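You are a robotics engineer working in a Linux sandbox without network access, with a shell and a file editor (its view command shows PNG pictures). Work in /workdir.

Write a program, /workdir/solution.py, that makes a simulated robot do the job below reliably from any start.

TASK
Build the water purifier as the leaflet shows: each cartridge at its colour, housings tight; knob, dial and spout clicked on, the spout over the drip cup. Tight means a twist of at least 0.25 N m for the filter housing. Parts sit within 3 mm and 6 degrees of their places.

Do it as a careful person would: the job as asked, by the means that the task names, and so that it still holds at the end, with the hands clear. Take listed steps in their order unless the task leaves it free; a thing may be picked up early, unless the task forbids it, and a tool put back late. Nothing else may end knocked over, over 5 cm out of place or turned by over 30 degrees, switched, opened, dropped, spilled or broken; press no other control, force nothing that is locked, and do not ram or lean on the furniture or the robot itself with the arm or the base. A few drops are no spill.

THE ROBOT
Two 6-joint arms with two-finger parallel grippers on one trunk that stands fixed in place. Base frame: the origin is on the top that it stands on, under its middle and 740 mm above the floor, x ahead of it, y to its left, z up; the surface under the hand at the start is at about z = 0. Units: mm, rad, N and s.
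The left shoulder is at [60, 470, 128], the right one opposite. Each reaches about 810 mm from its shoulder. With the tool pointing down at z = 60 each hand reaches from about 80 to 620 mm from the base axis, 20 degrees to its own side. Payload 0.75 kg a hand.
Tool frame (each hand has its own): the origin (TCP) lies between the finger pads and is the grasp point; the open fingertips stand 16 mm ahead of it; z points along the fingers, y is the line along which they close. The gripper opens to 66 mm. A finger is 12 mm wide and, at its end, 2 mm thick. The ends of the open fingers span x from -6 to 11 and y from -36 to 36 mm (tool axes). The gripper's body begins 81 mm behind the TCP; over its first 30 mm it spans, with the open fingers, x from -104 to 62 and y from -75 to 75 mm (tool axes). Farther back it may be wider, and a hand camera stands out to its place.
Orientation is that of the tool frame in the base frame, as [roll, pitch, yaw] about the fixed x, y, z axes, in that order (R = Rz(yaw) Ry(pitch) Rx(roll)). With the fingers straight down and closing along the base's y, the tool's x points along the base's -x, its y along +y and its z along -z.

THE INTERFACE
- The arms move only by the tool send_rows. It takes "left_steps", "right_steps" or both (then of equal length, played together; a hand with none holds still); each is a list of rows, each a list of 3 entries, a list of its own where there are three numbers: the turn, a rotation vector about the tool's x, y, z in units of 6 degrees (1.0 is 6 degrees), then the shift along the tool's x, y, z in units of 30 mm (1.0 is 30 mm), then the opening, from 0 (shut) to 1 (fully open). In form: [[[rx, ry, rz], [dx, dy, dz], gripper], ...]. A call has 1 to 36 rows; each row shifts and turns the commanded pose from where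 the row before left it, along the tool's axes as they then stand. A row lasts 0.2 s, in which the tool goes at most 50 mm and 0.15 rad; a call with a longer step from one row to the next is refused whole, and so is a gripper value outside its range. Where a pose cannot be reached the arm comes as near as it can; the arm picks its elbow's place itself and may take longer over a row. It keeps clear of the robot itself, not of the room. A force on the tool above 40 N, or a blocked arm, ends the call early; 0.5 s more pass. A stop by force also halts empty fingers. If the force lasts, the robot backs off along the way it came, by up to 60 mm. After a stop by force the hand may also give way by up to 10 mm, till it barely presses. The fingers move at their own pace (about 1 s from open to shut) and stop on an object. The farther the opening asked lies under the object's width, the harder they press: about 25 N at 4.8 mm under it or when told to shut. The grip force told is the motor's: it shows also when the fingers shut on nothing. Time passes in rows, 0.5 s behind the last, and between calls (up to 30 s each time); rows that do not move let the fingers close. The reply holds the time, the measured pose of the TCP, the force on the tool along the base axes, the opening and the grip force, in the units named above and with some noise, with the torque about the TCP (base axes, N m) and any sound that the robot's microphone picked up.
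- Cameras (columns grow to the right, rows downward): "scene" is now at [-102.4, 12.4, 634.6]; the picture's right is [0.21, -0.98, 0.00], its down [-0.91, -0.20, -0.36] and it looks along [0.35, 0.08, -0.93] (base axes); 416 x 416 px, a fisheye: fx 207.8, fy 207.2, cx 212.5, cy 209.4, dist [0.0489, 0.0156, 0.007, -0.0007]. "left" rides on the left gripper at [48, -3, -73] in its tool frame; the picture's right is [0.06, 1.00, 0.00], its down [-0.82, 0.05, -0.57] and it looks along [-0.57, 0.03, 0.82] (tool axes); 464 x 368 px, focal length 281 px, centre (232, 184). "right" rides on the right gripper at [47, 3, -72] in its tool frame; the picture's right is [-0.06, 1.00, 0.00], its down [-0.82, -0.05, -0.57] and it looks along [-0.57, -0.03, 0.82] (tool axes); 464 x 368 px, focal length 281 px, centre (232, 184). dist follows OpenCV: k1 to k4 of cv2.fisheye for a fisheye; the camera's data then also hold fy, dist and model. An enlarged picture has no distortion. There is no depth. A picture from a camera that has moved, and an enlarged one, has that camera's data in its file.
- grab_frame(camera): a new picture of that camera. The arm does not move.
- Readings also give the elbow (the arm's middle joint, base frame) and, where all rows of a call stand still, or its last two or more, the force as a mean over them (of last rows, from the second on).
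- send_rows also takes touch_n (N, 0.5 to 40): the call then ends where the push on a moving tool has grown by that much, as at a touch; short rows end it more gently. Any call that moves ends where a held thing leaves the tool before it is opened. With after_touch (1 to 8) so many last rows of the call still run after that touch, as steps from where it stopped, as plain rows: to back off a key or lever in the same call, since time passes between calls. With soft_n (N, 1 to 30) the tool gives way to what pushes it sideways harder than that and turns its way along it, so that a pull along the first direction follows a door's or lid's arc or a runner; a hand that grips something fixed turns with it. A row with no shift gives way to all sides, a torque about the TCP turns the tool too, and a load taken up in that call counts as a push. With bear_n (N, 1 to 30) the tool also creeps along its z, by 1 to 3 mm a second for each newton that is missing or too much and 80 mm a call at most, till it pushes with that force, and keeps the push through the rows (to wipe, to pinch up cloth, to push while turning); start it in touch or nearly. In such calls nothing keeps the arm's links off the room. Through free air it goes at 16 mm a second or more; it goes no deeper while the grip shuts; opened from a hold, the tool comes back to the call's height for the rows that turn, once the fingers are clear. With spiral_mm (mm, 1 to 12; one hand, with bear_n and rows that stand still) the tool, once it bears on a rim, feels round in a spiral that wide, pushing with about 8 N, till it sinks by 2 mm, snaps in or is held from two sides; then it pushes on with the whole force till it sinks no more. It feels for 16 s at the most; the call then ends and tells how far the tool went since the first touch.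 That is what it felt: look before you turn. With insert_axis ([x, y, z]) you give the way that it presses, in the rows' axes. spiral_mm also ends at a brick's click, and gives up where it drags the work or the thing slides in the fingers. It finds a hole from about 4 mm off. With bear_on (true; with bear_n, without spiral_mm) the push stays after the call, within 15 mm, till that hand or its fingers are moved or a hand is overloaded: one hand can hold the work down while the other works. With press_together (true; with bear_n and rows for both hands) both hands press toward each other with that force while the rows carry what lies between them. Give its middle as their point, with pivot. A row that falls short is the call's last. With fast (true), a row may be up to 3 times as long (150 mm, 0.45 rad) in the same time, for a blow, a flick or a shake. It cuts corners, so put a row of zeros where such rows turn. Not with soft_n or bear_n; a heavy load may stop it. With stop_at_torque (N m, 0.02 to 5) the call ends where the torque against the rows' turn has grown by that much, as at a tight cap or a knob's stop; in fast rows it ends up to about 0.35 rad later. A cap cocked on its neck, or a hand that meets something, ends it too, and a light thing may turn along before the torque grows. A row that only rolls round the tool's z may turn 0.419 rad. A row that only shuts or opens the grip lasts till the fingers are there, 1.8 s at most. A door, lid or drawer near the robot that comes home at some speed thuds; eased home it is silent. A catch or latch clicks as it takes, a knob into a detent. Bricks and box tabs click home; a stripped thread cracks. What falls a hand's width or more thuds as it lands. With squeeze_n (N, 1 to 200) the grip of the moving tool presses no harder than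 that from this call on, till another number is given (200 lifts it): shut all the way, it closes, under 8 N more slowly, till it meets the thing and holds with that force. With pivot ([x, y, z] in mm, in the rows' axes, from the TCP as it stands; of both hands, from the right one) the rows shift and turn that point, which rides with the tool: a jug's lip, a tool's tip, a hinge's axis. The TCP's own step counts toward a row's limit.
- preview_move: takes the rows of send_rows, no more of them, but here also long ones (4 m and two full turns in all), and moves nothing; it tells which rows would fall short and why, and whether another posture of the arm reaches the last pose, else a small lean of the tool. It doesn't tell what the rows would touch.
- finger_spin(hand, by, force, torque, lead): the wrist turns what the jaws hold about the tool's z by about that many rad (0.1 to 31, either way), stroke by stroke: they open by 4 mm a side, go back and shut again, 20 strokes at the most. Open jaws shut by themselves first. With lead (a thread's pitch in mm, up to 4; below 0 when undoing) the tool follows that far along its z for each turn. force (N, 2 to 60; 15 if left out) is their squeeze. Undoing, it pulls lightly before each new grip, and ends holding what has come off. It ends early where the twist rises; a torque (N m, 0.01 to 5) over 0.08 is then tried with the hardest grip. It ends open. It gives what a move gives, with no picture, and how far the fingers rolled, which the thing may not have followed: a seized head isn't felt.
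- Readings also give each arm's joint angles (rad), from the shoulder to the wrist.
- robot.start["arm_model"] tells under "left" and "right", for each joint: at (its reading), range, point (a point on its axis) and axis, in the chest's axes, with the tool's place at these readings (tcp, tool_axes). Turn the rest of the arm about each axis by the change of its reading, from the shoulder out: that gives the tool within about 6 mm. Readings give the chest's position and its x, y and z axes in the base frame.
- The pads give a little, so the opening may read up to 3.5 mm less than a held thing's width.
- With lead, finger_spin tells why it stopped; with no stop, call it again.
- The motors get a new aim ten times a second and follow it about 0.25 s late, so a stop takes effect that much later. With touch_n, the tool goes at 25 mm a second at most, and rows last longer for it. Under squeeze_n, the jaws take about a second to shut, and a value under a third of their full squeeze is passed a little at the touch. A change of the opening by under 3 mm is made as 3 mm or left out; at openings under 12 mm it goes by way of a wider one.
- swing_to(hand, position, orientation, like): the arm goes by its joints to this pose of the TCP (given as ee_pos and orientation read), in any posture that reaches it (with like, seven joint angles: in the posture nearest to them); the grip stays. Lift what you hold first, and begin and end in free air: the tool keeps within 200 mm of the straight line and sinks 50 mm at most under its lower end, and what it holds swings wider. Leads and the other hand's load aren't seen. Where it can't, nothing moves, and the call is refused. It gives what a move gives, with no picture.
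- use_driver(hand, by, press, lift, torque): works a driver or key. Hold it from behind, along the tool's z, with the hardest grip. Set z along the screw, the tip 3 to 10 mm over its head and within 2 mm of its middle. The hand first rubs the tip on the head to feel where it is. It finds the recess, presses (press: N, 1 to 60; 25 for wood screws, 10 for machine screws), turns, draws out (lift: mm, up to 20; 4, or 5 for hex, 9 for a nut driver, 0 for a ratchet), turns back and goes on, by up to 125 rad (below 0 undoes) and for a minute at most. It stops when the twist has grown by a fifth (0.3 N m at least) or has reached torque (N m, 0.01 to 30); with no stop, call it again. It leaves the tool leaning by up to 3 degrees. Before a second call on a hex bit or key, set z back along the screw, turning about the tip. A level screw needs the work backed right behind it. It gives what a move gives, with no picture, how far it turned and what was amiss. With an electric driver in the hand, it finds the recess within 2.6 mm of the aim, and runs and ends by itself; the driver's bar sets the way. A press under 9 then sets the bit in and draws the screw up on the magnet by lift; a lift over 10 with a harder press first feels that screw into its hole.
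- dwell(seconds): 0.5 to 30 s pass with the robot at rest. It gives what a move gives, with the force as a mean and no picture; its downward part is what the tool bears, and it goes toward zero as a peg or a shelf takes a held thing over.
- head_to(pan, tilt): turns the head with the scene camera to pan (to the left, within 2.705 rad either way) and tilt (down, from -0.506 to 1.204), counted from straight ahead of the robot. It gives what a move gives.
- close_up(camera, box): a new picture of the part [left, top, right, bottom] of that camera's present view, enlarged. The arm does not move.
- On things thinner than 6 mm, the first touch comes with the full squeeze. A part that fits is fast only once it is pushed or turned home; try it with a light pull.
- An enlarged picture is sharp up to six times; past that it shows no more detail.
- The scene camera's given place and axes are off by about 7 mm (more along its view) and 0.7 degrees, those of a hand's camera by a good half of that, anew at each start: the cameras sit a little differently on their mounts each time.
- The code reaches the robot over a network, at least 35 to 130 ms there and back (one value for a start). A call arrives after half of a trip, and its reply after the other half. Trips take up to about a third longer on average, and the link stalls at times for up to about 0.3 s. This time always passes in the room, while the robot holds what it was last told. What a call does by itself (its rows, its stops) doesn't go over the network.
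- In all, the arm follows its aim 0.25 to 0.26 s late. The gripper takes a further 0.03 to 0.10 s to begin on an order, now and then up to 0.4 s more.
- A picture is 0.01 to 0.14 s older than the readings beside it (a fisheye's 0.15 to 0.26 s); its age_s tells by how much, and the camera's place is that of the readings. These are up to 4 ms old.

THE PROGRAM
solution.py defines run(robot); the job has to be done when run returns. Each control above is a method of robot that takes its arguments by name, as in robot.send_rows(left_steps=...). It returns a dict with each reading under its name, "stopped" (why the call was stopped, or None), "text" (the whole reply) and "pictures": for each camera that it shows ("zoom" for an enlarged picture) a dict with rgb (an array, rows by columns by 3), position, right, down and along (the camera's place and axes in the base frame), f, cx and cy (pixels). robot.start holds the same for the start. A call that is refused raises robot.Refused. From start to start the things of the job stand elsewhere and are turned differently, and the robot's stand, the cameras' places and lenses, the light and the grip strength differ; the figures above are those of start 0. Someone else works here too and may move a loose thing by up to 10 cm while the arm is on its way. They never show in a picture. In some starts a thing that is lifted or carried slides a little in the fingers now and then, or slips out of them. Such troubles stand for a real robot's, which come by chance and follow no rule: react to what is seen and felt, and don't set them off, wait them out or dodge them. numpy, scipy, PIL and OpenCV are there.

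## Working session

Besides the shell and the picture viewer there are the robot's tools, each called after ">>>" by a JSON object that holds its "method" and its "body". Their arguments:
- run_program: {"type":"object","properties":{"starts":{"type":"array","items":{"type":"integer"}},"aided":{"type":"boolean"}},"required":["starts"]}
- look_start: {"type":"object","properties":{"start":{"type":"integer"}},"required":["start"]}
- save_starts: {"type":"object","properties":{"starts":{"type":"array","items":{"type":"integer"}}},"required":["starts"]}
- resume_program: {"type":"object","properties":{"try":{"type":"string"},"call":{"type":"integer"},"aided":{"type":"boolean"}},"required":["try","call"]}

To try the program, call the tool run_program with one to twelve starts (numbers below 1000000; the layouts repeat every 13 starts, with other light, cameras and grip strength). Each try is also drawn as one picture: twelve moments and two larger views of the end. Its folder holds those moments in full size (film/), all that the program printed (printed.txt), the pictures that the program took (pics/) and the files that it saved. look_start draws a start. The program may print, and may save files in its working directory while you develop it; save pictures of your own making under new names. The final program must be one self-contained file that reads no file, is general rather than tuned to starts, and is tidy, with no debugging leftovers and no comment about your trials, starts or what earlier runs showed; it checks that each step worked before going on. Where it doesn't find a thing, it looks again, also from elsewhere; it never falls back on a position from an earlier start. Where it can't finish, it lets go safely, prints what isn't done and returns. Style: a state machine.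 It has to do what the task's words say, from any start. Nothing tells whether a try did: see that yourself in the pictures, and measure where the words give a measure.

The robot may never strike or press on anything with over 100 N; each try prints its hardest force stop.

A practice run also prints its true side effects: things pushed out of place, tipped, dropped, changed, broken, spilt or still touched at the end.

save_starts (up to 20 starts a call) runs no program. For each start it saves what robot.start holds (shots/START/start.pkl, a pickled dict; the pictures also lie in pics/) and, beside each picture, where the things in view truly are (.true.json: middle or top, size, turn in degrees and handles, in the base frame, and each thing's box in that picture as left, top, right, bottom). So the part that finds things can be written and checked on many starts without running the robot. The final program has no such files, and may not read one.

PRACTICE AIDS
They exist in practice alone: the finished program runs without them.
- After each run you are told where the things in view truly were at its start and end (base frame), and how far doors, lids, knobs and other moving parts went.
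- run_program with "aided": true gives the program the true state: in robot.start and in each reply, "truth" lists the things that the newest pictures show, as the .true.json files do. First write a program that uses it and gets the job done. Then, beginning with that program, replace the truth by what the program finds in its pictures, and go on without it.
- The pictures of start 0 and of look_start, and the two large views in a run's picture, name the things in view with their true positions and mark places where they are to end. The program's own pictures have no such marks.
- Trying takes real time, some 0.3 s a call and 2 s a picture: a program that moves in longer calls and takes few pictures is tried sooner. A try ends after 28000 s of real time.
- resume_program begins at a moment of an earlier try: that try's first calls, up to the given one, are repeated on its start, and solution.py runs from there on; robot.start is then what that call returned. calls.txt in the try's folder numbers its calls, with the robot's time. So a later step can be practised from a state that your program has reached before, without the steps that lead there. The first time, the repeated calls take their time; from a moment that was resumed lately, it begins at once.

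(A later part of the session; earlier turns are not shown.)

```bash
cd /workdir/dev; wc -l src/*.py; cat src/80_job.py
```

```text
   157 src/10_geometry.py
   371 src/20_shapes.py
   224 src/30_vision.py
   329 src/40_arm.py
   164 src/50_planning.py
   218 src/55_bench.py
   173 src/60_survey.py
   212 src/65_scan.py
   686 src/80_job.py
  2534 total
# ----------------------------------------------------------------- the job

MOST_STARTS, MOST_TRIES = 10, 30  # a try is a plan or a setback with one part
THREAD = 2 * np.pi * BOWL.drop / PITCH  # how far a housing turns till it meets its ring
TWIST = 0.55  # N m at the wrist, which leaves the housing's share well over what is asked
PROBES = [far * turn(2, angle * DEG)[:, 0] for far, first in ((1, 0), (1.8, 30))
          for angle in first + np.array([0, 120, 240, 300, 60, 180])] + [np.zeros(3)]
SEARCH_SPOTS = ((280, 80), (480, 100), (450, 340), (260, 300), (330, 520), (120, 220))
HEAD_POSES = ((0.0, 1.0), (0.35, 0.85), (-0.35, 1.15))
# The hands' views of the base for the calibration: lean, roll, distance and place along the base.
CALIBRATION_VIEWS = ((0.2, 0, 260, 0), (0.1, 1.3, 210, -50), (0.1, -1.3, 210, 50), (-0.55, 2.6, 220, 0),
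                     (-0.55, -2.6, 220, 0), (0.45, 0, 240, 0), (-0.2, 0, 260, 0))


class Job:
    """The state machine. Each state is a method that returns the next state."""

    def __init__(self, robot):
        self.rig = Rig(robot)
        self.head = HeadCamera(self.rig)
        self.calibration = self.bench = None
        self.part = self.move = self.stroke = None
        self.grip = None  # the held part's pose in the tool's frame
        self.bias = np.eye(4)  # from where the base is to where the working hand finds it
        self.false_starts = 0

    @property
    def arm(self):
        return self.move.arm

    @property
    def kind(self):
        return self.part.kind

    @property
    def goal(self):
        return self.bias @ self.move.goal

    @property
    def entry(self):
        return self.bench.entry(self.part, self.move.goal)

    # moving about

    def other(self, arm):
        return self.rig.arms[arm is self.rig.arms[0]]

    def obstacles(self, arm):
        solids = self.other(arm).solids()
        if self.grip is None:
            return solids + (self.bench.solids() if self.bench else [])
        if arm is not self.arm:
            solids += [solid.placed(self.arm.pose @ self.grip) for solid in self.kind.shape.solids]
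        return solids + self.bench.solids(self.part)

    def go(self, arm, pose):
        """Takes a hand, with what it holds, to a pose through free air."""
        if not arm.aim_known:
            arm.rest()
        points = hand_points(arm.opening)
        if self.grip is not None and arm is self.arm:
            points = np.vstack([points, carry(self.grip, surface_points(self.kind.shape))])
        arm.travel(plan_path(arm, arm.solve(pose)[0], points, self.obstacles(arm)))

    def park(self, but=None):
        """Takes the hands out of each other's way and out of the head camera's view."""
        for arm in self.rig.arms:
            rest = pose_of(tool_axes(0, 0), arm.told_shoulder + (230, -30 * arm.sign, 170))
            if arm is not but and np.linalg.norm(step_between(arm.pose, rest)[3:]) > 40:
                self.go(arm, rest)

    def viewpoints(self, arm, target, axes, distances):
        """Of the tool poses that point the camera at a target, those that the arm can take with room to spare."""
        ahead = carry(arm.mount, unit(np.array([0, -0.2, 1])) * distances[:, None])
        poses = pose_of(axes, target - (axes @ ahead[..., None])[..., 0])
        poses = poses[arm.solve(poses)[1] > 0.05]
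        return poses[arm_clearance(arm, arm.solve(poses)[0], hand_points(FULL_OPENING), self.obstacles(arm), 60) > 55]

    def aim_camera(self, arm, target, lean, roll, distance):
        """Points a hand's camera at a target, about as asked. Returns whether the arm can do that."""
        bearing = np.arctan2(*(target - arm.shoulder)[1::-1])
        rolled, farther, pitch = grid((1, 0.8), (0, 50, -30), 0.15 * np.arange(5)).T
        axes = turn(2, bearing) @ turn(1, -pitch) @ tool_axes(roll * rolled, lean)
        poses = self.viewpoints(arm, target, axes, distance + farther)
        if len(poses):
            self.go(arm, poses[0])
        return len(poses) > 0

    def tool_for(self, goal):
        """The tool's pose that has the held part at a goal."""
        if not self.kind.shape.round:
            return goal @ inverse(self.grip)
        axes = self.move.put[:3, :3]
        axes = swing(axes @ self.grip[:3, 2], goal[:3, 2]) @ axes
        return pose_of(axes, goal[:3, 3] - axes @ self.grip[:3, 3])

    def over_goal(self, height):
        return shifted(self.tool_for(self.goal), UP * height)

    def centre(self, height):
        """Brings the held part's foot to so far over its goal, and well onto the goal's axis."""
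        self.arm.glide(self.over_goal(height), 30, touch_n=20)
        error = self.arm.settle(self.over_goal(height), 0.6, self.grip[:3, 3], upright=0.25)
        say('centred %.1f' % error, self.held_miss())  #dev

    def descend(self, height):
        """Lowers the held part till its foot is so far over its goal. Returns how much is left of the way."""
        for _ in range(2):
            self.arm.follow(self.arm.line(self.over_goal(height), 22), free=False, touch_n=20)
            self.check_hold()
            say('down to %.0f' % height, self.held_miss(), self.arm.reads('contact_force'))  #dev
            if self.held_miss()[2] - height < 1.5 or self.arm.reads("contact_force")[2] > 8:
                break
        return self.held_miss()[2] - height

    def feel_down(self, height, pitch):
        """Lowers the held part; where it stands on something, lifts it and tries a pitch or two to the sides."""
        bias = self.bias
        for probe in PROBES:
            left = self.descend(height)
            if left < 3.5:
                return
            self.bias = shifted(bias, pitch * probe)
            self.centre(height + left + 4)
        raise Trouble(f"the {self.part.name} does not go on")

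    def along_stroke(self, angles, turned):
        """Joints at angles of the screwing stroke, for a housing that has been turned on so far."""
        steps = np.asarray(angles) / SPIN_STEP
        before = np.clip(steps.astype(int), 0, len(self.stroke.tools) - 2)
        sunk = -UP * np.minimum(np.broadcast_to(turned, steps.shape), THREAD)[:, None] * PITCH / (2 * np.pi)
        a, b = (self.arm.solve(shifted(self.stroke.tools[before + i], sunk))[0] for i in (0, 1))
        return a + (b - a) * (steps - before)[:, None]

    # looking and feeling

    def holds(self):
        return -4 < self.arm.opening - self.kind.width < 2.5

    def check_hold(self):
        if not self.holds():
            raise Trouble(f"the {self.part.name} is not in the fingers")

    def clicked(self):
        return [sound for sound in self.rig.sounds if sound in ("snap", "pop")][-1:] == ["snap"]

    def held_miss(self):
        """How far the held part's foot is from its goal."""
        return (self.arm.pose @ self.grip)[:3, 3] - self.goal[:3, 3]

    def lay_out(self, view):
        """Starts the picture of the table afresh."""
        self.bench = Bench(self.rig.arms, self.calibration.base)
        scan = Scan(view, self.bench)
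        scan.find_base()
        self.bench.fixtures += scan.find_leaflet()
        scan.find_loose_things()

    def close_look(self, pose):
        return self.arm.close_look(carry(pose, self.kind.shape.centre), self.kind.shape.size)

    def side_look(self):
        """The free hand's picture of the held part, as nearly along the fingers' line as it can be had."""
        arm, shape, held = self.other(self.arm), self.kind.shape, self.arm.pose @ self.grip
        target, marks = carry(held, shape.centre * 0.8), carry(held, surface_points(shape)[::3])
        bearings, leans, distances = grid(np.arange(0, 360, 12) * DEG, (0.2, 0.45, 0.7, 0.95), (240, 310, 400, 520)).T
        poses = self.viewpoints(arm, target, tool_axes(bearings, leans), distances)
        if not len(poses):
            return []
        blockers = self.bench.solids(self.part) + self.arm.solids()

        def merit(pose):
            eye = carry(pose, arm.mount[:3, 3])
            hidden = np.any([solid.hides(marks, eye, 2.0) for solid in blockers], 0)
            across = abs(unit(eye - target) @ self.arm.pose[:3, 1])
            return (1 - np.average(hidden, weights=np.exp(-marks[:, 2] / 60))) * (0.3 + across) - np.linalg.norm(
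                eye - target) / 1500

        self.go(arm, max(poses, key=merit))
        views = arm.close_look(target, 1.2 * shape.size)
        self.park(but=self.arm)
        for view in views:
            for points in self.arm.outline():
                view.cover(points, view.f / 70)
        base = self.bias @ self.bench.base
        seen = self.fit_base(views[0], base, [0.003, 0.003, 0.005, 2, 2, 1])
        if seen is not None:
            views[-1].pose = base @ inverse(seen) @ views[-1].pose
        return views[-1:]

    def fit_base(self, view, base, spread):
        """The pose of the base in a picture of the part's seat, or None."""
        seat = pose_of(place=self.part.seat[:3, 3])
        blockers = [solid for part in self.bench.parts if part.home for solid in part.solids]
        blockers += [solid.placed(self.arm.pose @ self.grip) for solid in self.kind.shape.blinds]
        fit = fit_shape([view], About(BASE, seat[:3, 3]), base @ seat, spread, 3.5, blockers)
        say('base found %.2f vis %.2f' % (fit.found, fit.visible), step_between(base @ seat, fit.pose) / [DEG, DEG, DEG, 1, 1, 1], 'sd', np.sqrt(np.diag(np.linalg.inv(fit.information + np.diag([1e5, 1e5, 4e4, .7, .7, 2]))))[3:]); show('base', view, [(About(BASE, seat[:3, 3]), fit.pose)])  #dev
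        return fit.pose @ inverse(seat) if fit.found > 0.4 and fit.visible > 0.02 else None

    def sight(self, pose, doubt, heights, tilt, expected=False):
        """Fits the part within so many mm of a pose, near one of the heights over it, and tilted by about so much."""
        shape, views = self.kind.shape, self.close_look(pose)
        spun = shape.round and (abs(pose[2, 2]) > 0.9 or tilt > 0.1)
        turns, axes = ([0.0], pose[:3, :3]) if spun else (span(0.15, 0.03 + tilt / 3), np.eye(3))
        tilts, shifts = span(2 * tilt, 0.07), span(doubt, 1.5 + 5 * tilt)
        about = pose_of(place=carry(pose, shape.centre))
        leans = nudged(about, np.pad(grid(tilts, tilts, turns) @ axes.T, ((0, 0), (0, 3)))) @ inverse(about) @ pose
        guesses = shifted(leans[:, None], grid(shifts, shifts, heights)).astype(np.float32).reshape(-1, 4, 4)
        spread = [tilt, tilt, max(tilt, 0.03), min(doubt / 2, 4), min(doubt / 2, 4), 2 if len(heights) > 1 else 0.5]
        fit = seek_shape(views, shape, guesses, spread, self.bench.solids(self.part), likely=[pose] * expected)
        say('sight', self.part.name, 'found %.2f/%.2f vis %.2f' % (fit.found, fit.outline, fit.visible), step_between(pose, fit.pose) / [DEG, DEG, DEG, 1, 1, 1], 'truth', versus(self, fit.pose)); show('sight', views[-1], [(shape, fit.pose)])  #dev
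        return fit

    def find_close_by(self):
        """Finds the loose part about where it is thought to be. Returns by what step that has changed."""
        part = self.part
        if self.kind is SWAN_NECK and self.bench.entry(part, part.pose):
            fit = self.sight(part.pose, 9, [0], 0.006)
        elif part.losses or part.tried:
            fit = self.sight(part.pose, 12, span(6, 3), 0.11, expected=True)
            if fit.outline < 0.55 + 0.25 * (self.kind is SEAL) and self.kind.shape.round:
                fit = max(fit, self.sight(part.pose, 15, span(12, 6), 0.25), key=lambda fit: fit.outline)
        else:
            fit = self.sight(part.pose, 12, span(6, 2), 0.006 if part.pose[2, 2] > 0.999 else 0.02)
        if fit.outline < 0.5:
            part.lose(part.pose)
            raise Trouble(f"the {part.name} is not where it was")
        step, part.pose = step_between(part.pose, fit.pose), fit.pose
        return step

    def measure_grip(self):
        """Finds how the part sits in the fingers. Returns whether it has slid far."""
        tool, pinch = self.arm.pose, pose_of(place=carry(inverse(self.grip), PINCH))
        views = (self.side_look() if self.kind.long else []) + self.close_look(tool @ self.grip)
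        shape = About(self.kind.shape, pinch[:3, 3])
        slides = span(min(self.kind.shape.height / 2 + 4, 24), 1.5)
        guesses = tool @ nudged(self.grip @ pinch, grid([0], span(0.4, 0.04), [0], slides, [0], slides))
        sway = 0.05 if self.kind.wall else 0.015
        fit = seek_shape(views, shape, guesses, [sway, 0.04, sway, 2, 0.7, 2], self.bench.solids(self.part),
                         tool[:3, :3], [tool @ self.grip @ pinch])
        slide = step_between(self.grip @ pinch, inverse(tool) @ fit.pose)
        say('grip %.2f/%.2f vis %.2f' % (fit.found, fit.outline, fit.visible), slide / [DEG, DEG, DEG, 1, 1, 1], 'opening', self.arm.opening, 'truth', versus(self, fit.pose @ inverse(pinch)), 'before', versus(self, tool @ self.grip)); show('grip', views[-1], [(shape, fit.pose)]); self.kind.long and show('side', views[0], [(shape, fit.pose)])  #dev
        if fit.outline < 0.45:
            return False
        self.grip = inverse(tool) @ fit.pose @ inverse(pinch)
        return np.linalg.norm(slide[:3]) > 0.15 or np.linalg.norm(slide[3:]) > 7

    def measure_goal(self):
        """Finds the base by the hand that holds the part over it, or else checks it by the head."""
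        base = self.bench.base
        seen = self.fit_base(self.arm.look(), base, [0.003, 0.003, 0.005, 1.2, 1.2, 0.7])
        if seen is not None:
            self.bias = seen @ inverse(base)
            return
        Scan(self.head.look(), self.bench).find_base()
        if self.bench.base is not base:
            self.move.goal = self.bench.base @ inverse(base) @ self.move.goal
            raise Trouble("the base has been shifted")

    # states: getting ready

    def orient(self):
        """Finds the base and what stands around it."""
        self.park()
        self.head.turn_to(*HEAD_POSES[self.false_starts % len(HEAD_POSES)])
        view = self.head.look()
        fit = find_base(view)
        say('base', fit.pose[:3, 3], heading(fit.pose) / DEG, fit.found, fit.visible)  #dev
        if fit.found < 0.5:
            raise Trouble("the base is not to be seen")
        self.calibration = Calibration(self.rig.arms, self.head, view, fit)
        self.lay_out(view)
        return self.calibrate

    def calibrate(self):
        """Lets each hand look at its fingers, and at the base from several sides."""
        calibration = self.calibration
        for arm in self.rig.arms:
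            fingers_seen, seen = calibration.see_fingers(arm), 0
            calibration.solve()
            for lean, roll, distance, along in CALIBRATION_VIEWS:
                if self.aim_camera(arm, carry(calibration.base, (along, 0, DECK)), lean, roll, distance):
< truncated lines 294-379 >
...rt from close by."""
        part, move = self.part, self.move
        grasp = inverse(part.pose) @ move.take
        step = self.find_close_by()
        move.take = part.pose @ grasp
        quality = self.bench.quality(self.arm, part, move.take[None], self.bench.entry(part, part.pose), False)[0]
        if np.linalg.norm(step[3:]) > 14 or np.linalg.norm(step[:3]) > 0.12 or quality < min(move.merit, 0) - 1:
            return self.plan
        return self.grasp

    def grasp(self):
        """Takes the part; a ring that has slipped before is taken deeper."""
        arm, self.rig.sounds = self.arm, []
        take = backed(self.move.take, -0.8 * min(len(self.part.tried), 2) * (self.kind is SEAL))
        self.part.tried += (take,)
        arm.glide(backed(take, 38))
        arm.settle(backed(take, 38), 2.5)
        arm.glide(take, 25, touch_n=25)
        error = arm.settle(take, 1.0)
        miss = step_between(np.eye(4), inverse(arm.pose) @ take) * (0, 1, 0, 1, 0, 1)
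        self.grip = nudged(np.eye(4), miss) @ inverse(take) @ self.part.pose
        arm.set_jaw(0)
        say('grasp err %.1f' % error, 'opening', arm.opening, 'force', arm.reads('finger_force'), 'shift', step_between(self.part.pose, arm.pose @ self.grip)[3:])  #dev
        self.check_hold()
        return self.lift

    def lift(self):
        entry, held = self.bench.entry(self.part, self.part.pose), self.arm.pose @ self.grip
        if entry and self.kind is SWAN_NECK:  # leaning as it rests, it would wedge
            held = pose_of(swing(held[:3, 2], UP) @ held[:3, :3], held[:3, 3] + UP)
            self.arm.glide(held @ inverse(self.grip), 15)
        self.arm.glide(shifted(held @ inverse(self.grip), UP * max(entry + HOVER, LIFT)), 40)
        self.check_hold()
        self.part.losses = self.part.tried = ()
        if not self.kind.long:
            self.measure_grip()
        return self.bring

    # states: putting it on

    def bring(self):
        """Carries the part over its goal, or over a free spot if the grip will not do for the goal."""
        if not self.bench.adapt(self.move, self.part, self.grip):
            self.move = self.bench.plan_rest(self.part, self.arm, self.grip)
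        self.bias = np.eye(4)
        spare = min(self.kind.shape.height / 4, 25)  # a tall part may hang lower than it did
        overs = np.array([self.over_goal(max(self.entry + HOVER, LIFT) + spare * share) for share in (1, 0.5, 0)])
        self.go(self.arm, overs[np.argmax(np.r_[self.arm.solve(overs[:2])[1] > 0, True])])
        return self.align

    def align(self):
        self.check_hold()
        if self.entry:
            self.measure_goal()
        if self.measure_grip():
            raise Trouble(f"the {self.part.name} has slid in the fingers")
        if not self.entry:
            return self.set_down
        return self.hook_ring if self.kind is SEAL else self.insert

    def set_down(self):
        self.arm.glide(self.over_goal(8), 40, touch_n=25)
        self.descend(-1.5)
        return self.release

    def hook_ring(self):
        """Dips the ring's free side over the head, draws it against the head and lowers the held side."""
        arm, tool = self.arm, self.tool_for(self.goal)
        side = unit((carry(tool, PINCH) - self.goal[:3, 3]) * (1, 1, 0))

        def at(height, beyond, tilt=HOOK_TILTS[0]):
            return shifted(tool @ self.grip @ hooked(inverse(self.grip), tilt), UP * height - side * beyond)

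        arm.glide(at(28, 4), 30)
        arm.settle(at(28, 4), 1.0, self.grip[:3, 3], upright=0.4)
        dip = arm.solve(at(19, 4))[0]
        corners = [arm.joints, dip, dip, arm.pushing(at(19, 0), 2 * side),
                   arm.pushing(at(SEAL.drop, 0, HOOK_TILTS[1]), 2 * side - 1.5 * UP)]
        arm.follow(np.concatenate([np.linspace(a, b, 6)[1:] for a, b in zip(corners, corners[1:])]), free=False)
        overshoot = self.held_miss() @ side
        say('hook', overshoot, self.held_miss(), arm.reads('contact_force'), 'side', side)  #dev
        arm.ease()
        self.check_hold()
        if overshoot > 4:
            raise Trouble(f"the {self.part.name} has not caught on its head")
        return self.release

    def insert(self):
        """Lowers the part onto its place, and feels for the way where it stands on something."""
        kind = self.kind
        lowest = (4 if self.move.final else 1) if kind.clicks else kind.drop - 1.5
        entered = max(self.entry - 7, lowest)
        self.centre(self.entry + 4)
        self.feel_down(entered, 4.5 if kind is BOWL else 1.5)
        if entered > lowest + 30:
            self.centre(lowest + 9)
        if entered > lowest:
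            self.descend(lowest) if kind.clicks or kind is BOWL else self.feel_down(lowest, 1.5)
        return self.click if kind.clicks and self.move.final and not self.clicked() else self.release

    def click(self):
        for force in (25, 30, 30):
            self.arm.press(force)
            say('press', force, self.held_miss(), self.arm.reads('contact_force'), self.rig.sounds)  #dev
            if self.clicked():
                return self.release
            if self.held_miss()[2] < -25:
                break
        raise Trouble(f"the {self.part.name} has not clicked on")

    def release(self):
        self.arm.set_jaw(spread_for(self.kind, letting_go=True))
        self.part.pose, self.grip = self.arm.pose @ self.grip, None
        self.arm.glide(backed(self.arm.pose), 60)
        return self.inspect

    def inspect(self):
        """Looks whether the part has stayed where it was put. A housing is proved by screwing it on."""
        part, final = self.part, self.move.final
        if not (final and self.kind is BOWL):
            if self.kind is SWAN_NECK:
                fit = self.sight(self.goal if final else self.goal @ SPOUT_LOOSE, 3, [0], 0.006, expected=True)
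            else:
                heights = np.arange(-4, min(self.entry, 16) + 5, 2)
                fit = self.sight(self.goal, 6, heights, 0.11 if self.kind.wall else 0.02, expected=True)
            part.pose, miss = fit.pose, step_between(self.goal, fit.pose)
            if fit.outline < 0.4 and not (final and self.kind.clicks):
                part.lose(self.goal)
                raise Trouble(f"the {part.name} has not stayed where it was put")
            if not final:
                return self.survey
            if self.kind.clicks:
                amiss = not self.clicked() or self.kind is SWAN_NECK and fit.outline > 0.65 and abs(miss[2]) > 6 * DEG
            else:
                amiss = np.linalg.norm(miss[3:]) > 4 or np.linalg.norm(miss[:2]) > 5 * DEG
            wedged = self.kind is SEAL and np.linalg.norm(miss[3:5]) < 3.5 and fit.pose[2, 2] > 0.95
            if amiss and wedged and self.move.tamps < 2:
                return self.tamp
            if amiss:
                raise Trouble(f"the {part.name} does not sit right")
        part.pose = shifted(self.bench.base @ part.seat, UP * BOWL.drop * (self.kind is BOWL))
        part.home, part.done, part.turned = True, self.kind is not BOWL, 0.0
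        return self.choose

    def tamp(self):
        """Pushes down the high side of a ring that has wedged on its head."""
        arm, ring = self.arm, self.part.pose
        high = unit(-ring[:3, 2] * (1, 1, 0))
        down = shifted(arm.pose, self.goal[:3, 3] + 28.5 * high + 8 * UP - carry(arm.pose, PINCH))
        self.move.tamps += 1
        arm.set_jaw(0)
        arm.glide(backed(shifted(down, 18 * UP), 10))
        arm.settle(shifted(down, 18 * UP), 1.0, upright=0.4)
        arm.follow(arm.line(down, 20), free=False, touch_n=20)
        arm.glide(backed(shifted(arm.pose, 15 * UP), 45), 60)
        return self.inspect

    # states: screwing a housing tight

    def seize(self):
        """Brings a hand round the top of a housing that stands on its thread."""
        arm, stroke = self.bench.plan_stroke(self.part)
        say('stroke', arm.side, len(stroke.tools), stroke.tools[0, :3, 3], angle_between(stroke.tools[0, :3, 2], -UP) / DEG, 'door', stroke.door, angle_between(stroke.outside[:3, 2], -UP) / DEG, arm.solve(stroke.outside)[1])  #dev
        self.park(but=arm)
        arm.set_jaw(FULL_OPENING)
        self.go(arm, stroke.outside)
        self.move, self.stroke = Move(arm, stroke.outside, stroke.outside, 0.0), stroke
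        inside = arm.forward(self.along_stroke([stroke.door], self.part.turned)[0])
        arm.settle(stroke.outside, 2, upright=0.5, tries=5)
        arm.glide(inside, 25, touch_n=20)
        if arm.pose[2, 3] - inside[2, 3] > 9:
            raise Trouble(f"the fingers have not got round the {self.part.name}")
        arm.settle(inside, 1.5, tries=4)
        self.swing(stroke.door, 0)
        return self.screw

    def swing(self, start, end):
        """Takes the open fingers round the housing, from one angle of the stroke to another."""
        if abs(end - start) > 0.05:
            angles = np.linspace(start, end, int(abs(end - start) / SPIN_STEP) + 2)
            self.arm.follow(self.along_stroke(angles, self.part.turned))

    def back_out(self):
        """Takes the open hand off the housing."""
        stroke, angles = self.stroke, np.arange(len(self.stroke.tools)) * SPIN_STEP
        gaps = np.abs(self.along_stroke(angles, self.part.turned) - self.arm.joints).max(1)
        self.swing(angles[gaps.argmin()], stroke.door)
        self.stroke = None
        self.arm.glide(stroke.outside, 60)

    def screw(self):
        """One stroke of the wrist; slowly where the end of the thread is near."""
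        arm, part = self.arm, self.part
        arm.set_jaw(0)
        if arm.opening < FILTER.width + 5:
            part.lose(part.pose)
        self.check_hold()
        sweep, pace = (len(self.stroke.tools) - 1) * SPIN_STEP, 0.03
        if part.turned < THREAD - 1.9:
            sweep, pace = min(sweep, THREAD - 1.5 - part.turned), 0.14
        angles = np.linspace(0, sweep, int(sweep / pace) + 2)[1:]
        before = arm.pose
        stopped = arm.follow(self.along_stroke(angles, part.turned + angles), free=False, stop_at_torque=0.15)
        tight = stopped and self.twist()
        swept = (np.arctan2(*before[1::-1, 1]) - np.arctan2(*arm.pose[1::-1, 1]) + 0.3) % (2 * np.pi) - 0.3
        part.turned += swept
        say('screw', stopped, 'turned %.2f' % part.turned, arm.reads('moment'), arm.opening)  #dev
        arm.set_jaw(FULL_OPENING if tight else LOOSE)
        if stopped:
            arm.rest()
        if tight:
            return self.leave_housing
        if part.turned > 2 * THREAD:
            part.home = False
            raise Trouble(f"the {part.name} does not take the thread")
        self.swing(swept, 0)
        return self.screw

    def twist(self):
        """Turns on in small steps. Returns whether the housing holds against the twist."""
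        for step in range(8):
            about = -UP @ self.arm.pose[:3, :3] * 0.02 / (6 * DEG)
            self.arm.send([[about.tolist(), [0, 0, 0], 0.0]] + [[[0, 0, 0], [0, 0, 0], 0.0]] * 3)
            twist = self.arm.reads("moment")[2]
            say('twist', self.arm.reads('moment'), self.arm.joints[5])  #dev
            if twist > TWIST or step > 1 and twist < 0.3:
                break
        return twist > TWIST

    def leave_housing(self):
        part = self.part
        if part.turned < THREAD - 1.2:
            raise Trouble(f"the {part.name} binds before the end of its thread")
        part.pose, part.done = self.bench.base @ part.seat, True
        self.back_out()
        return self.choose

    # states: when something has gone wrong

    def recover(self, trouble):
        """The state to go on with after a trouble."""
        print(f"setback: {trouble}")
        if self.part is None:
            self.false_starts += 1
            return self.orient if self.false_starts < MOST_STARTS else self.give_up
        self.part.tries += 1
        if self.part.tries > MOST_TRIES:
            return self.give_up
        return self.withdraw if self.grip is not None and self.holds() else self.retreat

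    def rise_clear(self):
        """Lifts the held part off whatever it is on."""
        entry = self.bench.entry(self.part, self.arm.pose @ self.grip)
        self.arm.rest()
        if entry:
            self.arm.glide(shifted(self.arm.pose, UP * (entry + HOVER)), 30)

    def withdraw(self):
        """Lifts the part off and tries again, now and then with a new grip."""
        self.rise_clear()
        self.check_hold()
        self.measure_grip()
        if self.part.tries % 3 == 0 and self.kind is not SWAN_NECK:
            self.move = self.bench.plan_rest(self.part, self.arm, self.grip)
        return self.bring

    def retreat(self):
        """Opens the empty hand and takes it back."""
        part, move = self.part, self.move
        if self.grip is not None and not part.tried:
            part.lose(self.arm.pose @ self.grip)
        self.grip = None
        if move is None:
            return self.choose
        arm = move.arm
        arm.set_jaw(max(arm.opening, FULL_OPENING if self.stroke else spread_for(self.kind, letting_go=True)))
        arm.rest()
        ways = np.array([backed(arm.pose), backed(arm.pose, 40), shifted(arm.pose, 45 * UP)])
        able = arm.solve(ways)[1] > -0.05
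        with suppress(Trouble):
            if self.stroke:
                self.back_out()
            elif able.any() and arm.pose[2, 3] < 180:
                arm.glide(ways[able.argmax()], 40)
        if part.tried and part.pose is not None and np.linalg.norm((arm.pose - part.tried[-1])[:3, 3]) < 100 and move.goal is not None and not move.final is None:
            return self.review
        self.move = None
        return self.choose

    def give_up(self):
        """Sets down what is held and takes the hands away."""
        try:
            if self.grip is not None and self.holds():
                self.rise_clear()
                self.move = self.bench.plan_rest(self.part, self.arm, self.grip)
                self.go(self.arm, self.over_goal(max(self.entry + HOVER, LIFT)))
                self.set_down()
        except (Trouble, self.rig.robot.Refused) as trouble:
            print(f"setback: {trouble}")
        with suppress(Trouble, self.rig.robot.Refused):
            self.retreat()
        return self.finish

    def finish(self):
        """Takes the hands clear and tells what is left."""
        with suppress(Trouble, self.rig.robot.Refused):
            self.park()
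        left = [part.name for part in (self.bench.parts if self.bench else leaflet_steps()) if not part.done]
        print("not done: " + ", ".join(left) if left else "the purifier is built")


def run(robot):
    job = Job(robot)
    state = job.orient
    while state:
        try:
            state = state()
        except (Trouble, robot.Refused) as trouble:
            state = job.recover(trouble)
```

```bash
cd /workdir/dev; sed -n 285,385p src/80_job.py; cat src/55_bench.py
```

```text
                    say(arm.side, fingers_seen, seen, arm.offsets * 100, step_between(arm.told_mount, arm.mount) * [100, 100, 100, 1, 1, 1], calibration.base[:2, 3], heading(calibration.base) / DEG)  #dev
            self.park()
            if seen < 4 - bool(self.false_starts) or not fingers_seen:
                raise Trouble(f"the {arm.side} hand has not seen enough to be calibrated")
        say('misses', np.linalg.norm(calibration.misses(calibration.state)[39:].reshape(-1, 6), axis=1))  #dev
        self.lay_out(self.head.look())
        if self.bench.base is not calibration.base:
            raise Trouble("the base has been shifted during the calibration")
        return self.choose

    # states: fetching a part

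    def choose(self):
        """Goes on to the leaflet's next step."""
        self.part = next((part for part in self.bench.parts if not part.done), None)
        if self.part is None:
            return self.finish
        return self.seize if self.part.home else self.survey

    def survey(self):
        """Looks over the table, where things may have been moved."""
        self.park()
        scan = Scan(self.head.look(), self.bench)
        scan.find_base()
        scan.find_loose_things()
        show_bench(scan)  #dev
        if self.part.losses:
            return self.search if self.part.pose is None else self.visit
        return self.plan if self.bench.supply(self.part) else self.search

    def search(self):
        """Looks for a missing part with the hands' cameras, first where it was lost."""
        part = self.part
        looks = [(arm, pose[:2, 3], roll, 240) for pose in part.losses[-1:] for arm in self.rig.arms for roll in (1, -1)]
        looks += [(arm, (x, y * arm.sign), 0, 340) for arm in self.rig.arms for x, y in SEARCH_SPOTS]
        for arm, spot, roll, distance in looks:
            self.park(but=arm)
            if self.aim_camera(arm, np.r_[spot, 0], -0.35, roll, distance):
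                Scan(arm.look(), self.bench).find_part(part)
                if part.pose is not None:
                    return self.visit
        if not self.bench.supply(part):
            raise Trouble(f"the {part.name} is not to be seen")
        return self.plan

    def visit(self):
        """Brings a hand's camera to a part that has fallen."""
        middle = carry(self.part.pose, self.kind.shape.centre)
        for arm in sorted(self.rig.arms, key=lambda arm: np.linalg.norm(arm.shoulder - middle))[::(-1) ** (len(self.part.losses) // 3)]:
            self.park(but=arm)
            if self.aim_camera(arm, middle, 0.0, 0.0, 130 + self.kind.shape.size):
                self.move = Move(arm, arm.pose, arm.pose, 0.0)
                return self.review
        return self.plan

    def review(self):
        """Looks how a part lies after a fall or a failed grasp; on a seat it may be where it belongs."""
        self.find_close_by()
        part = self.part
        for twin in self.bench.twins(part) * (not self.kind.clicks):
            seat = self.bench.base @ twin.seat
            if part.pose[2, 2] > 0.95 and np.linalg.norm((part.pose - seat)[:3, 3] * (1, 1, 0.4)) < 7:
                twin.swap(part)
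                self.part, self.bias, twin.losses = twin, np.eye(4), ()
                self.move = Move(self.arm, self.arm.pose, self.arm.pose, 0.0, seat, True)
                return self.inspect
        return self.plan

    def plan(self):
        self.part.tries += 1
        if self.part.tries > MOST_TRIES:
            return self.give_up
        self.move = self.bench.plan(self.part)
        say('PLAN', self.part.name, self.arm.side, 'merit %.2f' % self.move.merit, 'seat' if self.move.final else (self.move.goal[:2, 3], heading(self.move.goal) / DEG), 'leans %.0f %.0f' % (angle_between(self.move.take[:3, 2], -UP) / DEG, angle_between(self.move.put[:3, 2], -UP) / DEG), 'from', self.part.pose[:3, 3], 'truth', versus(self, self.part.pose))  #dev
        return self.approach

    def approach(self):
        self.park(but=self.arm)
        self.arm.set_jaw(spread_for(self.kind))
        self.go(self.arm, backed(self.move.take))
        return self.locate

    def locate(self):
        """Looks at the part from close by."""
        part, move = self.part, self.move
        grasp = inverse(part.pose) @ move.take
        step = self.find_close_by()
        move.take = part.pose @ grasp
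        quality = self.bench.quality(self.arm, part, move.take[None], self.bench.entry(part, part.pose), False)[0]
        if np.linalg.norm(step[3:]) > 14 or np.linalg.norm(step[:3]) > 0.12 or quality < min(move.merit, 0) - 1:
            return self.plan
        return self.grasp

    def grasp(self):
        """Takes the part; a ring that has slipped before is taken deeper."""
        arm, self.rig.sounds = self.arm, []
        take = backed(self.move.take, -0.8 * min(len(self.part.tried), 2) * (self.kind is SEAL))
        self.part.tried += (take,)
        arm.glide(backed(take, 38))
        arm.settle(backed(take, 38), 2.5)
        arm.glide(take, 25, touch_n=25)
# ------------------------------------------------------------------- bench

SPIN_STEP = 7.5 * DEG  # between the tool's poses along a screwing stroke
PITCH = 4.0
LOOSE = 62.0  # the opening at which the fingers go back round a housing
DETOUR = 0.4  # the merit that a stop on the way costs


def alike(shape, pose):
    """The poses that look the same and do as well as this one."""
    if shape in (RING, CARTRIDGE):
        return [pose, pose @ pose_of(turn(0, np.pi), UP * shape.height)][:1 if pose[2, 2] > 0.9 else 2]
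    return [pose]


@dataclass
class Move:
    """One carrying of a part: the hand, the tool's poses at both ends, and where the part goes."""
    arm: Arm
    take: np.ndarray
    put: np.ndarray
    merit: float
    goal: np.ndarray = None
    final: bool = False
    tamps: int = 0


@dataclass
class Stroke:
    """The tool's poses round a housing, the angle along them at which the hand comes and goes, and from where."""
    tools: np.ndarray
    door: float
    outside: np.ndarray


class Bench:
    """What is known of the table and of the things on it."""

    def __init__(self, arms, base):
        self.arms, self.base = arms, base
        self.parts = leaflet_steps()
        self.stands = {}  # the poses of the rings' board and of the spout's block
        self.fixtures = [box((-150, -50, 0), (25, 50, 700)), cylinder(62, 0, 20)]
        self.fixtures += [cylinder(118, 0, 20, arm.told_shoulder[:2]) for arm in arms]
        self.fixtures += [cylinder(70, 0, 160, arm.told_shoulder[:2]) for arm in arms]

    def solids(self, *without):
        solids = [solid.placed(pose) for shape, pose in [(BASE, self.base), *self.stands.items()]
                  for solid in shape.solids]
        return solids + self.fixtures + [solid for part in self.parts
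                                         if part.pose is not None and part not in without for solid in part.solids]

    def floor(self, spots, margin=0.0):
        """The height of the top on which a thing would lie at each of the spots."""
        heights = np.zeros(len(spots))
        for shape, pose, height in ((RING_BOARD, self.stands.get(RING_BOARD), RIBS), (BASE, self.base, DECK)):
            if pose is not None:
                heights[(np.abs((spots - pose[:2, 3]) @ pose[:2, :2]) - margin < shape.half).all(1)] = height
        return heights

    def move_base(self, base):
        for part in self.parts:
            if part.home:
                part.pose = base @ inverse(self.base) @ part.pose
        self.base = base

    def entry(self, part, pose):
        """How far a part at this pose has to rise to come off what it sits on."""
        seats = [(self.base @ other.seat)[:3, 3] - pose[:3, 3] for other in self.parts if other.kind is part.kind]
        heights = [seat[2] + part.kind.entry for seat in seats if np.linalg.norm(seat[:2]) < 12]
        if part.kind is SWAN_NECK and pose[2, 2] > 0.9:
            heights.append(PEG_TOP - pose[2, 3])
        return max(heights + [0.0])

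    def supply(self, part):
        """The loose parts whose places are known and that would do for this one; those on the base go first."""
        loose = [other for other in self.twins(part) if other.pose is not None]
        return [other for other in loose if self.floor(other.pose[None, :2, 3], 25) == DECK] or loose

    def twins(self, part):
        """The parts like this one that are not on their seats."""
        return [other for other in self.parts if other.is_like(part) and not other.home]

    def quality(self, arm, part, tools, entry, letting_go):
        return stance_quality(arm, tools, max(entry + HOVER, LIFT), spread_for(part.kind, letting_go),
                              self.solids(part), None if letting_go else part.kind.width)

    def stances(self, arm, part, pose, grasps, letting_go):
        """For each grasp of a part at a pose: the best tool pose and its quality."""
        entry, spins = self.entry(part, pose), np.eye(4)[None]
        if part.kind.shape.round:
            spins = pose_of(turn(2, np.arctan2(pose[2, 1], pose[2, 0]) + np.arange(0, 360, 6) * DEG))
        ways = [grasps]
        if part.kind.wall and entry and letting_go:
            ways += [hooked(grasps, HOOK_TILTS[1]), shifted(hooked(grasps, HOOK_TILTS[0]), 14 * UP)]
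        tools = pose @ spins @ np.array(ways)[:, :, None]
        quality = self.quality(arm, part, tools.reshape(-1, 4, 4), entry, letting_go).reshape(tools.shape[:3]).min(0)
        for tried in () if letting_go else part.tried:
            quality -= 0.6 * (np.linalg.norm((tools[0] - tried)[..., :3, :] * (30, 30, 30, 1), axis=(-2, -1)) < 20)
        return tools[0, np.arange(len(grasps)), quality.argmax(1)], quality.max(1)

    def options(self, part, pose, letting_go=False):
        return [self.stances(arm, part, pose, grasps_of(part.kind)[0], letting_go) for arm in self.arms]

    def best_move(self, kind, takes, puts):
        moves = []
        for arm, (take, a), (put, b) in zip(self.arms, takes, puts):
            merit = np.minimum(a, b) + 0.2 * np.maximum(a, b) - grasps_of(kind)[1]
            i = merit.argmax()
            moves.append(Move(arm, take[i], put[i], merit[i]))
        return max(moves, key=lambda move: move.merit)

    def free_spots(self, part):
        """Poses in which the part could stand on the table for a change of hand or of grasp."""
        spots = grid(np.arange(190, 520, 20.0), np.arange(-460, 461, 20.0))
        column = np.concatenate([np.repeat(spots[:, None], 2, 1), np.tile([[[5], [60]]], (len(spots), 1, 1))], -1)
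        room = clearance(column, self.solids(part), 110) - part.kind.shape.radius
        chosen = []
        for i in np.argsort(np.abs(spots[:, 1]) / 8 - room):
            if room[i] > 22 and all(np.linalg.norm(spots[i] - other) > 75 for other in chosen):
                chosen.append(spots[i])
        turns = [0] if part.kind.shape.round else np.arange(0, 360, 60) * DEG
        return [pose_of(turn(2, angle), (*spot, 0)) for spot in chosen[:14] for angle in turns]

    def stops(self, part):
        """Where a part can wait on its way. The spout cannot stand, but it can swivel loosely on its stub."""
        if part.kind is not SWAN_NECK:
            return self.free_spots(part)
        return [self.base @ part.seat @ pose_of(turn(2, angle * DEG), 3 * UP) for angle in range(-45, 226, 15)]

    def plan(self, part):
        """The next carrying of a part: to its seat if a hand can do that well, else to a stop on the best way."""
        kind, seat = part.kind, self.base @ part.seat
        sources = [(other, pose, self.options(other, pose))
                   for other in self.supply(part) for pose in alike(kind.shape, other.pose)]
        puts = [[(tools, quality - grasps_of(kind)[2])
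                 for tools, quality in self.options(part, shifted(seat, UP * kind.drop), True)]]
        goals, onward = [seat], np.array([np.inf])
        if max(self.best_move(kind, takes, puts[0]).merit for _, _, takes in sources) < 0.8:
            goals += self.stops(part)
            puts += [self.options(part, stop) for stop in goals[1:]]
            merits = np.array([[self.best_move(kind, a, b).merit for b in puts] for a in puts[1:]])
            onward = np.r_[np.inf, np.full(len(merits), -np.inf)]
            for _ in range(3 * bool(len(merits))):
                onward[1:] = (np.minimum(merits, onward) - DETOUR * (np.arange(len(goals)) > 0)).max(1)
        ways = [(min(move.merit, onward[i]) - DETOUR * (i > 0), move, i, other, pose)
                for other, pose, takes in sources for i, there in enumerate(puts)
                for move in [self.best_move(kind, takes, there)]]
        merit, move, i, other, pose = max(ways, key=lambda way: way[0] + 0.01 * max(way[1].merit, -9))
        if merit == -np.inf:
            raise Trouble(f"no hand can bring the {part.name} to its place")
        part.swap(other)
        part.pose, move.goal, move.final = pose, goals[i], i == 0
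        return move

    def adapt(self, move, part, grip):
        """Fits the end of a move to how the part sits in the fingers. Returns whether that can be done."""
        pose = shifted(move.goal, UP * part.kind.drop * move.final)
        (put,), (move.merit,) = self.stances(move.arm, part, pose, inverse(grip)[None], letting_go=True)
        if move.merit > -np.inf:
            move.put = put
        return move.merit > -CRAMPED / 2 or angle_between(move.put[:3, :3] @ grip[:3, 2], pose[:3, 2]) < 5 * DEG

    def plan_rest(self, part, arm, grip):
        """A way to stand a part that a hand holds on the table."""
        moves = [Move(arm, arm.pose, arm.pose, 0.0, spot) for spot in self.stops(part)]
        moves = [move for move in moves if self.adapt(move, part, grip) and move.merit > -np.inf]
        if not moves:
            raise Trouble(f"there is no place to set the {part.name} down")
        return max(moves, key=lambda move: move.merit - np.linalg.norm(move.put[:3, 3] - arm.pose[:3, 3]) / 500)

    def plan_stroke(self, part):
        """The hand and the stroke that turn a housing farthest, as upright as they can."""
        seat = self.base @ part.seat
        solids = self.solids(part)
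        top = seat[:3, 3] + UP * (BOWL.drop + HOUSING.height)
        bearings = -np.arange(0, 4 * np.pi, SPIN_STEP)
        points = hand_points(LOOSE)
        ways = []
        for lean, depth in grid(np.array([0, 4, -4, 8, -8, 13, -13, 20, -20]) * DEG, (14, 26, 38, 50, 60)):
            tools = pose_of(tool_axes(bearings, lean), top - depth * UP)
            for arm in self.arms:
                q, room = arm.solve(tools)
                able = (room > 0) & (np.abs(q[:, 5] - arm.offsets[5]) < 2.9)
                if not able.any():
                    continue
                able &= arm_clearance(arm, arm.solve(shifted(tools, -BOWL.drop * UP))[0], points, solids) > 5
                able &= clearance(spread_over(tools, points[FINGER_POINTS:]),
                                  [cylinder(27, 0, top[2], top[:2])]) > 7
                joined = able[:-1] & able[1:] & (np.abs(np.diff(q, axis=0)).max(1) < 0.4)
                for first in np.flatnonzero(able[:len(tools) // 2]):
                    count = np.argmin(np.r_[joined[first:first + 36], False])
                    merit = np.log(count + 0.01) - 5 * abs(lean) - depth / 80 + min(room[first], 0.2)
                    ways.append((merit, arm, tools[first:first + count + 1]))
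        for _, arm, tools in sorted(ways, key=lambda way: -way[0]):
            stroke = len(tools) >= 5 and plan_door(arm, tools, top, solids)
            if stroke:
                return arm, stroke
        raise Trouble(f"no hand can turn the {part.name}")


def plan_door(arm, tools, top, solids):
    """A stroke with the best straight way between one of its poses and the air over the housing, or None."""
    sideways = np.cross(unit((top - arm.shoulder) * (1, 1, 0)), UP)
    leans, index = grid(np.arange(0, 33, 8) * DEG, np.arange(len(tools))).T
    inside = tools[index.astype(int)]
    axes = rotation(leans[:, None] * sideways) @ inside[:, :3, :3]
    outside = pose_of(axes, top + 14 * UP - axes @ PINCH)
    ways = np.array([nudged(a, np.linspace(0, 1, 7)[:, None] * step_between(a, b)) for a, b in zip(inside, outside)])
    q, room = arm.solve(ways)
    points = hand_points(FULL_OPENING)
    gap = np.minimum(clearance(spread_over(ways, points), [cylinder(26, 0, top[2] - 1, top[:2])]),
                     arm_clearance(arm, q, points, solids)).min(1)
    able = (room.min(1) > 0) & (gap > 4.5) & (np.ptp(q, axis=1).max(1) < 1.0)
    best = np.argmax(np.where(able, np.minimum(room[:, -1], 0.25) * 8 + gap / 2 - leans - index / 100, -np.inf))
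    return Stroke(tools, index[best] * SPIN_STEP, outside[best]) if able[best] else None
```

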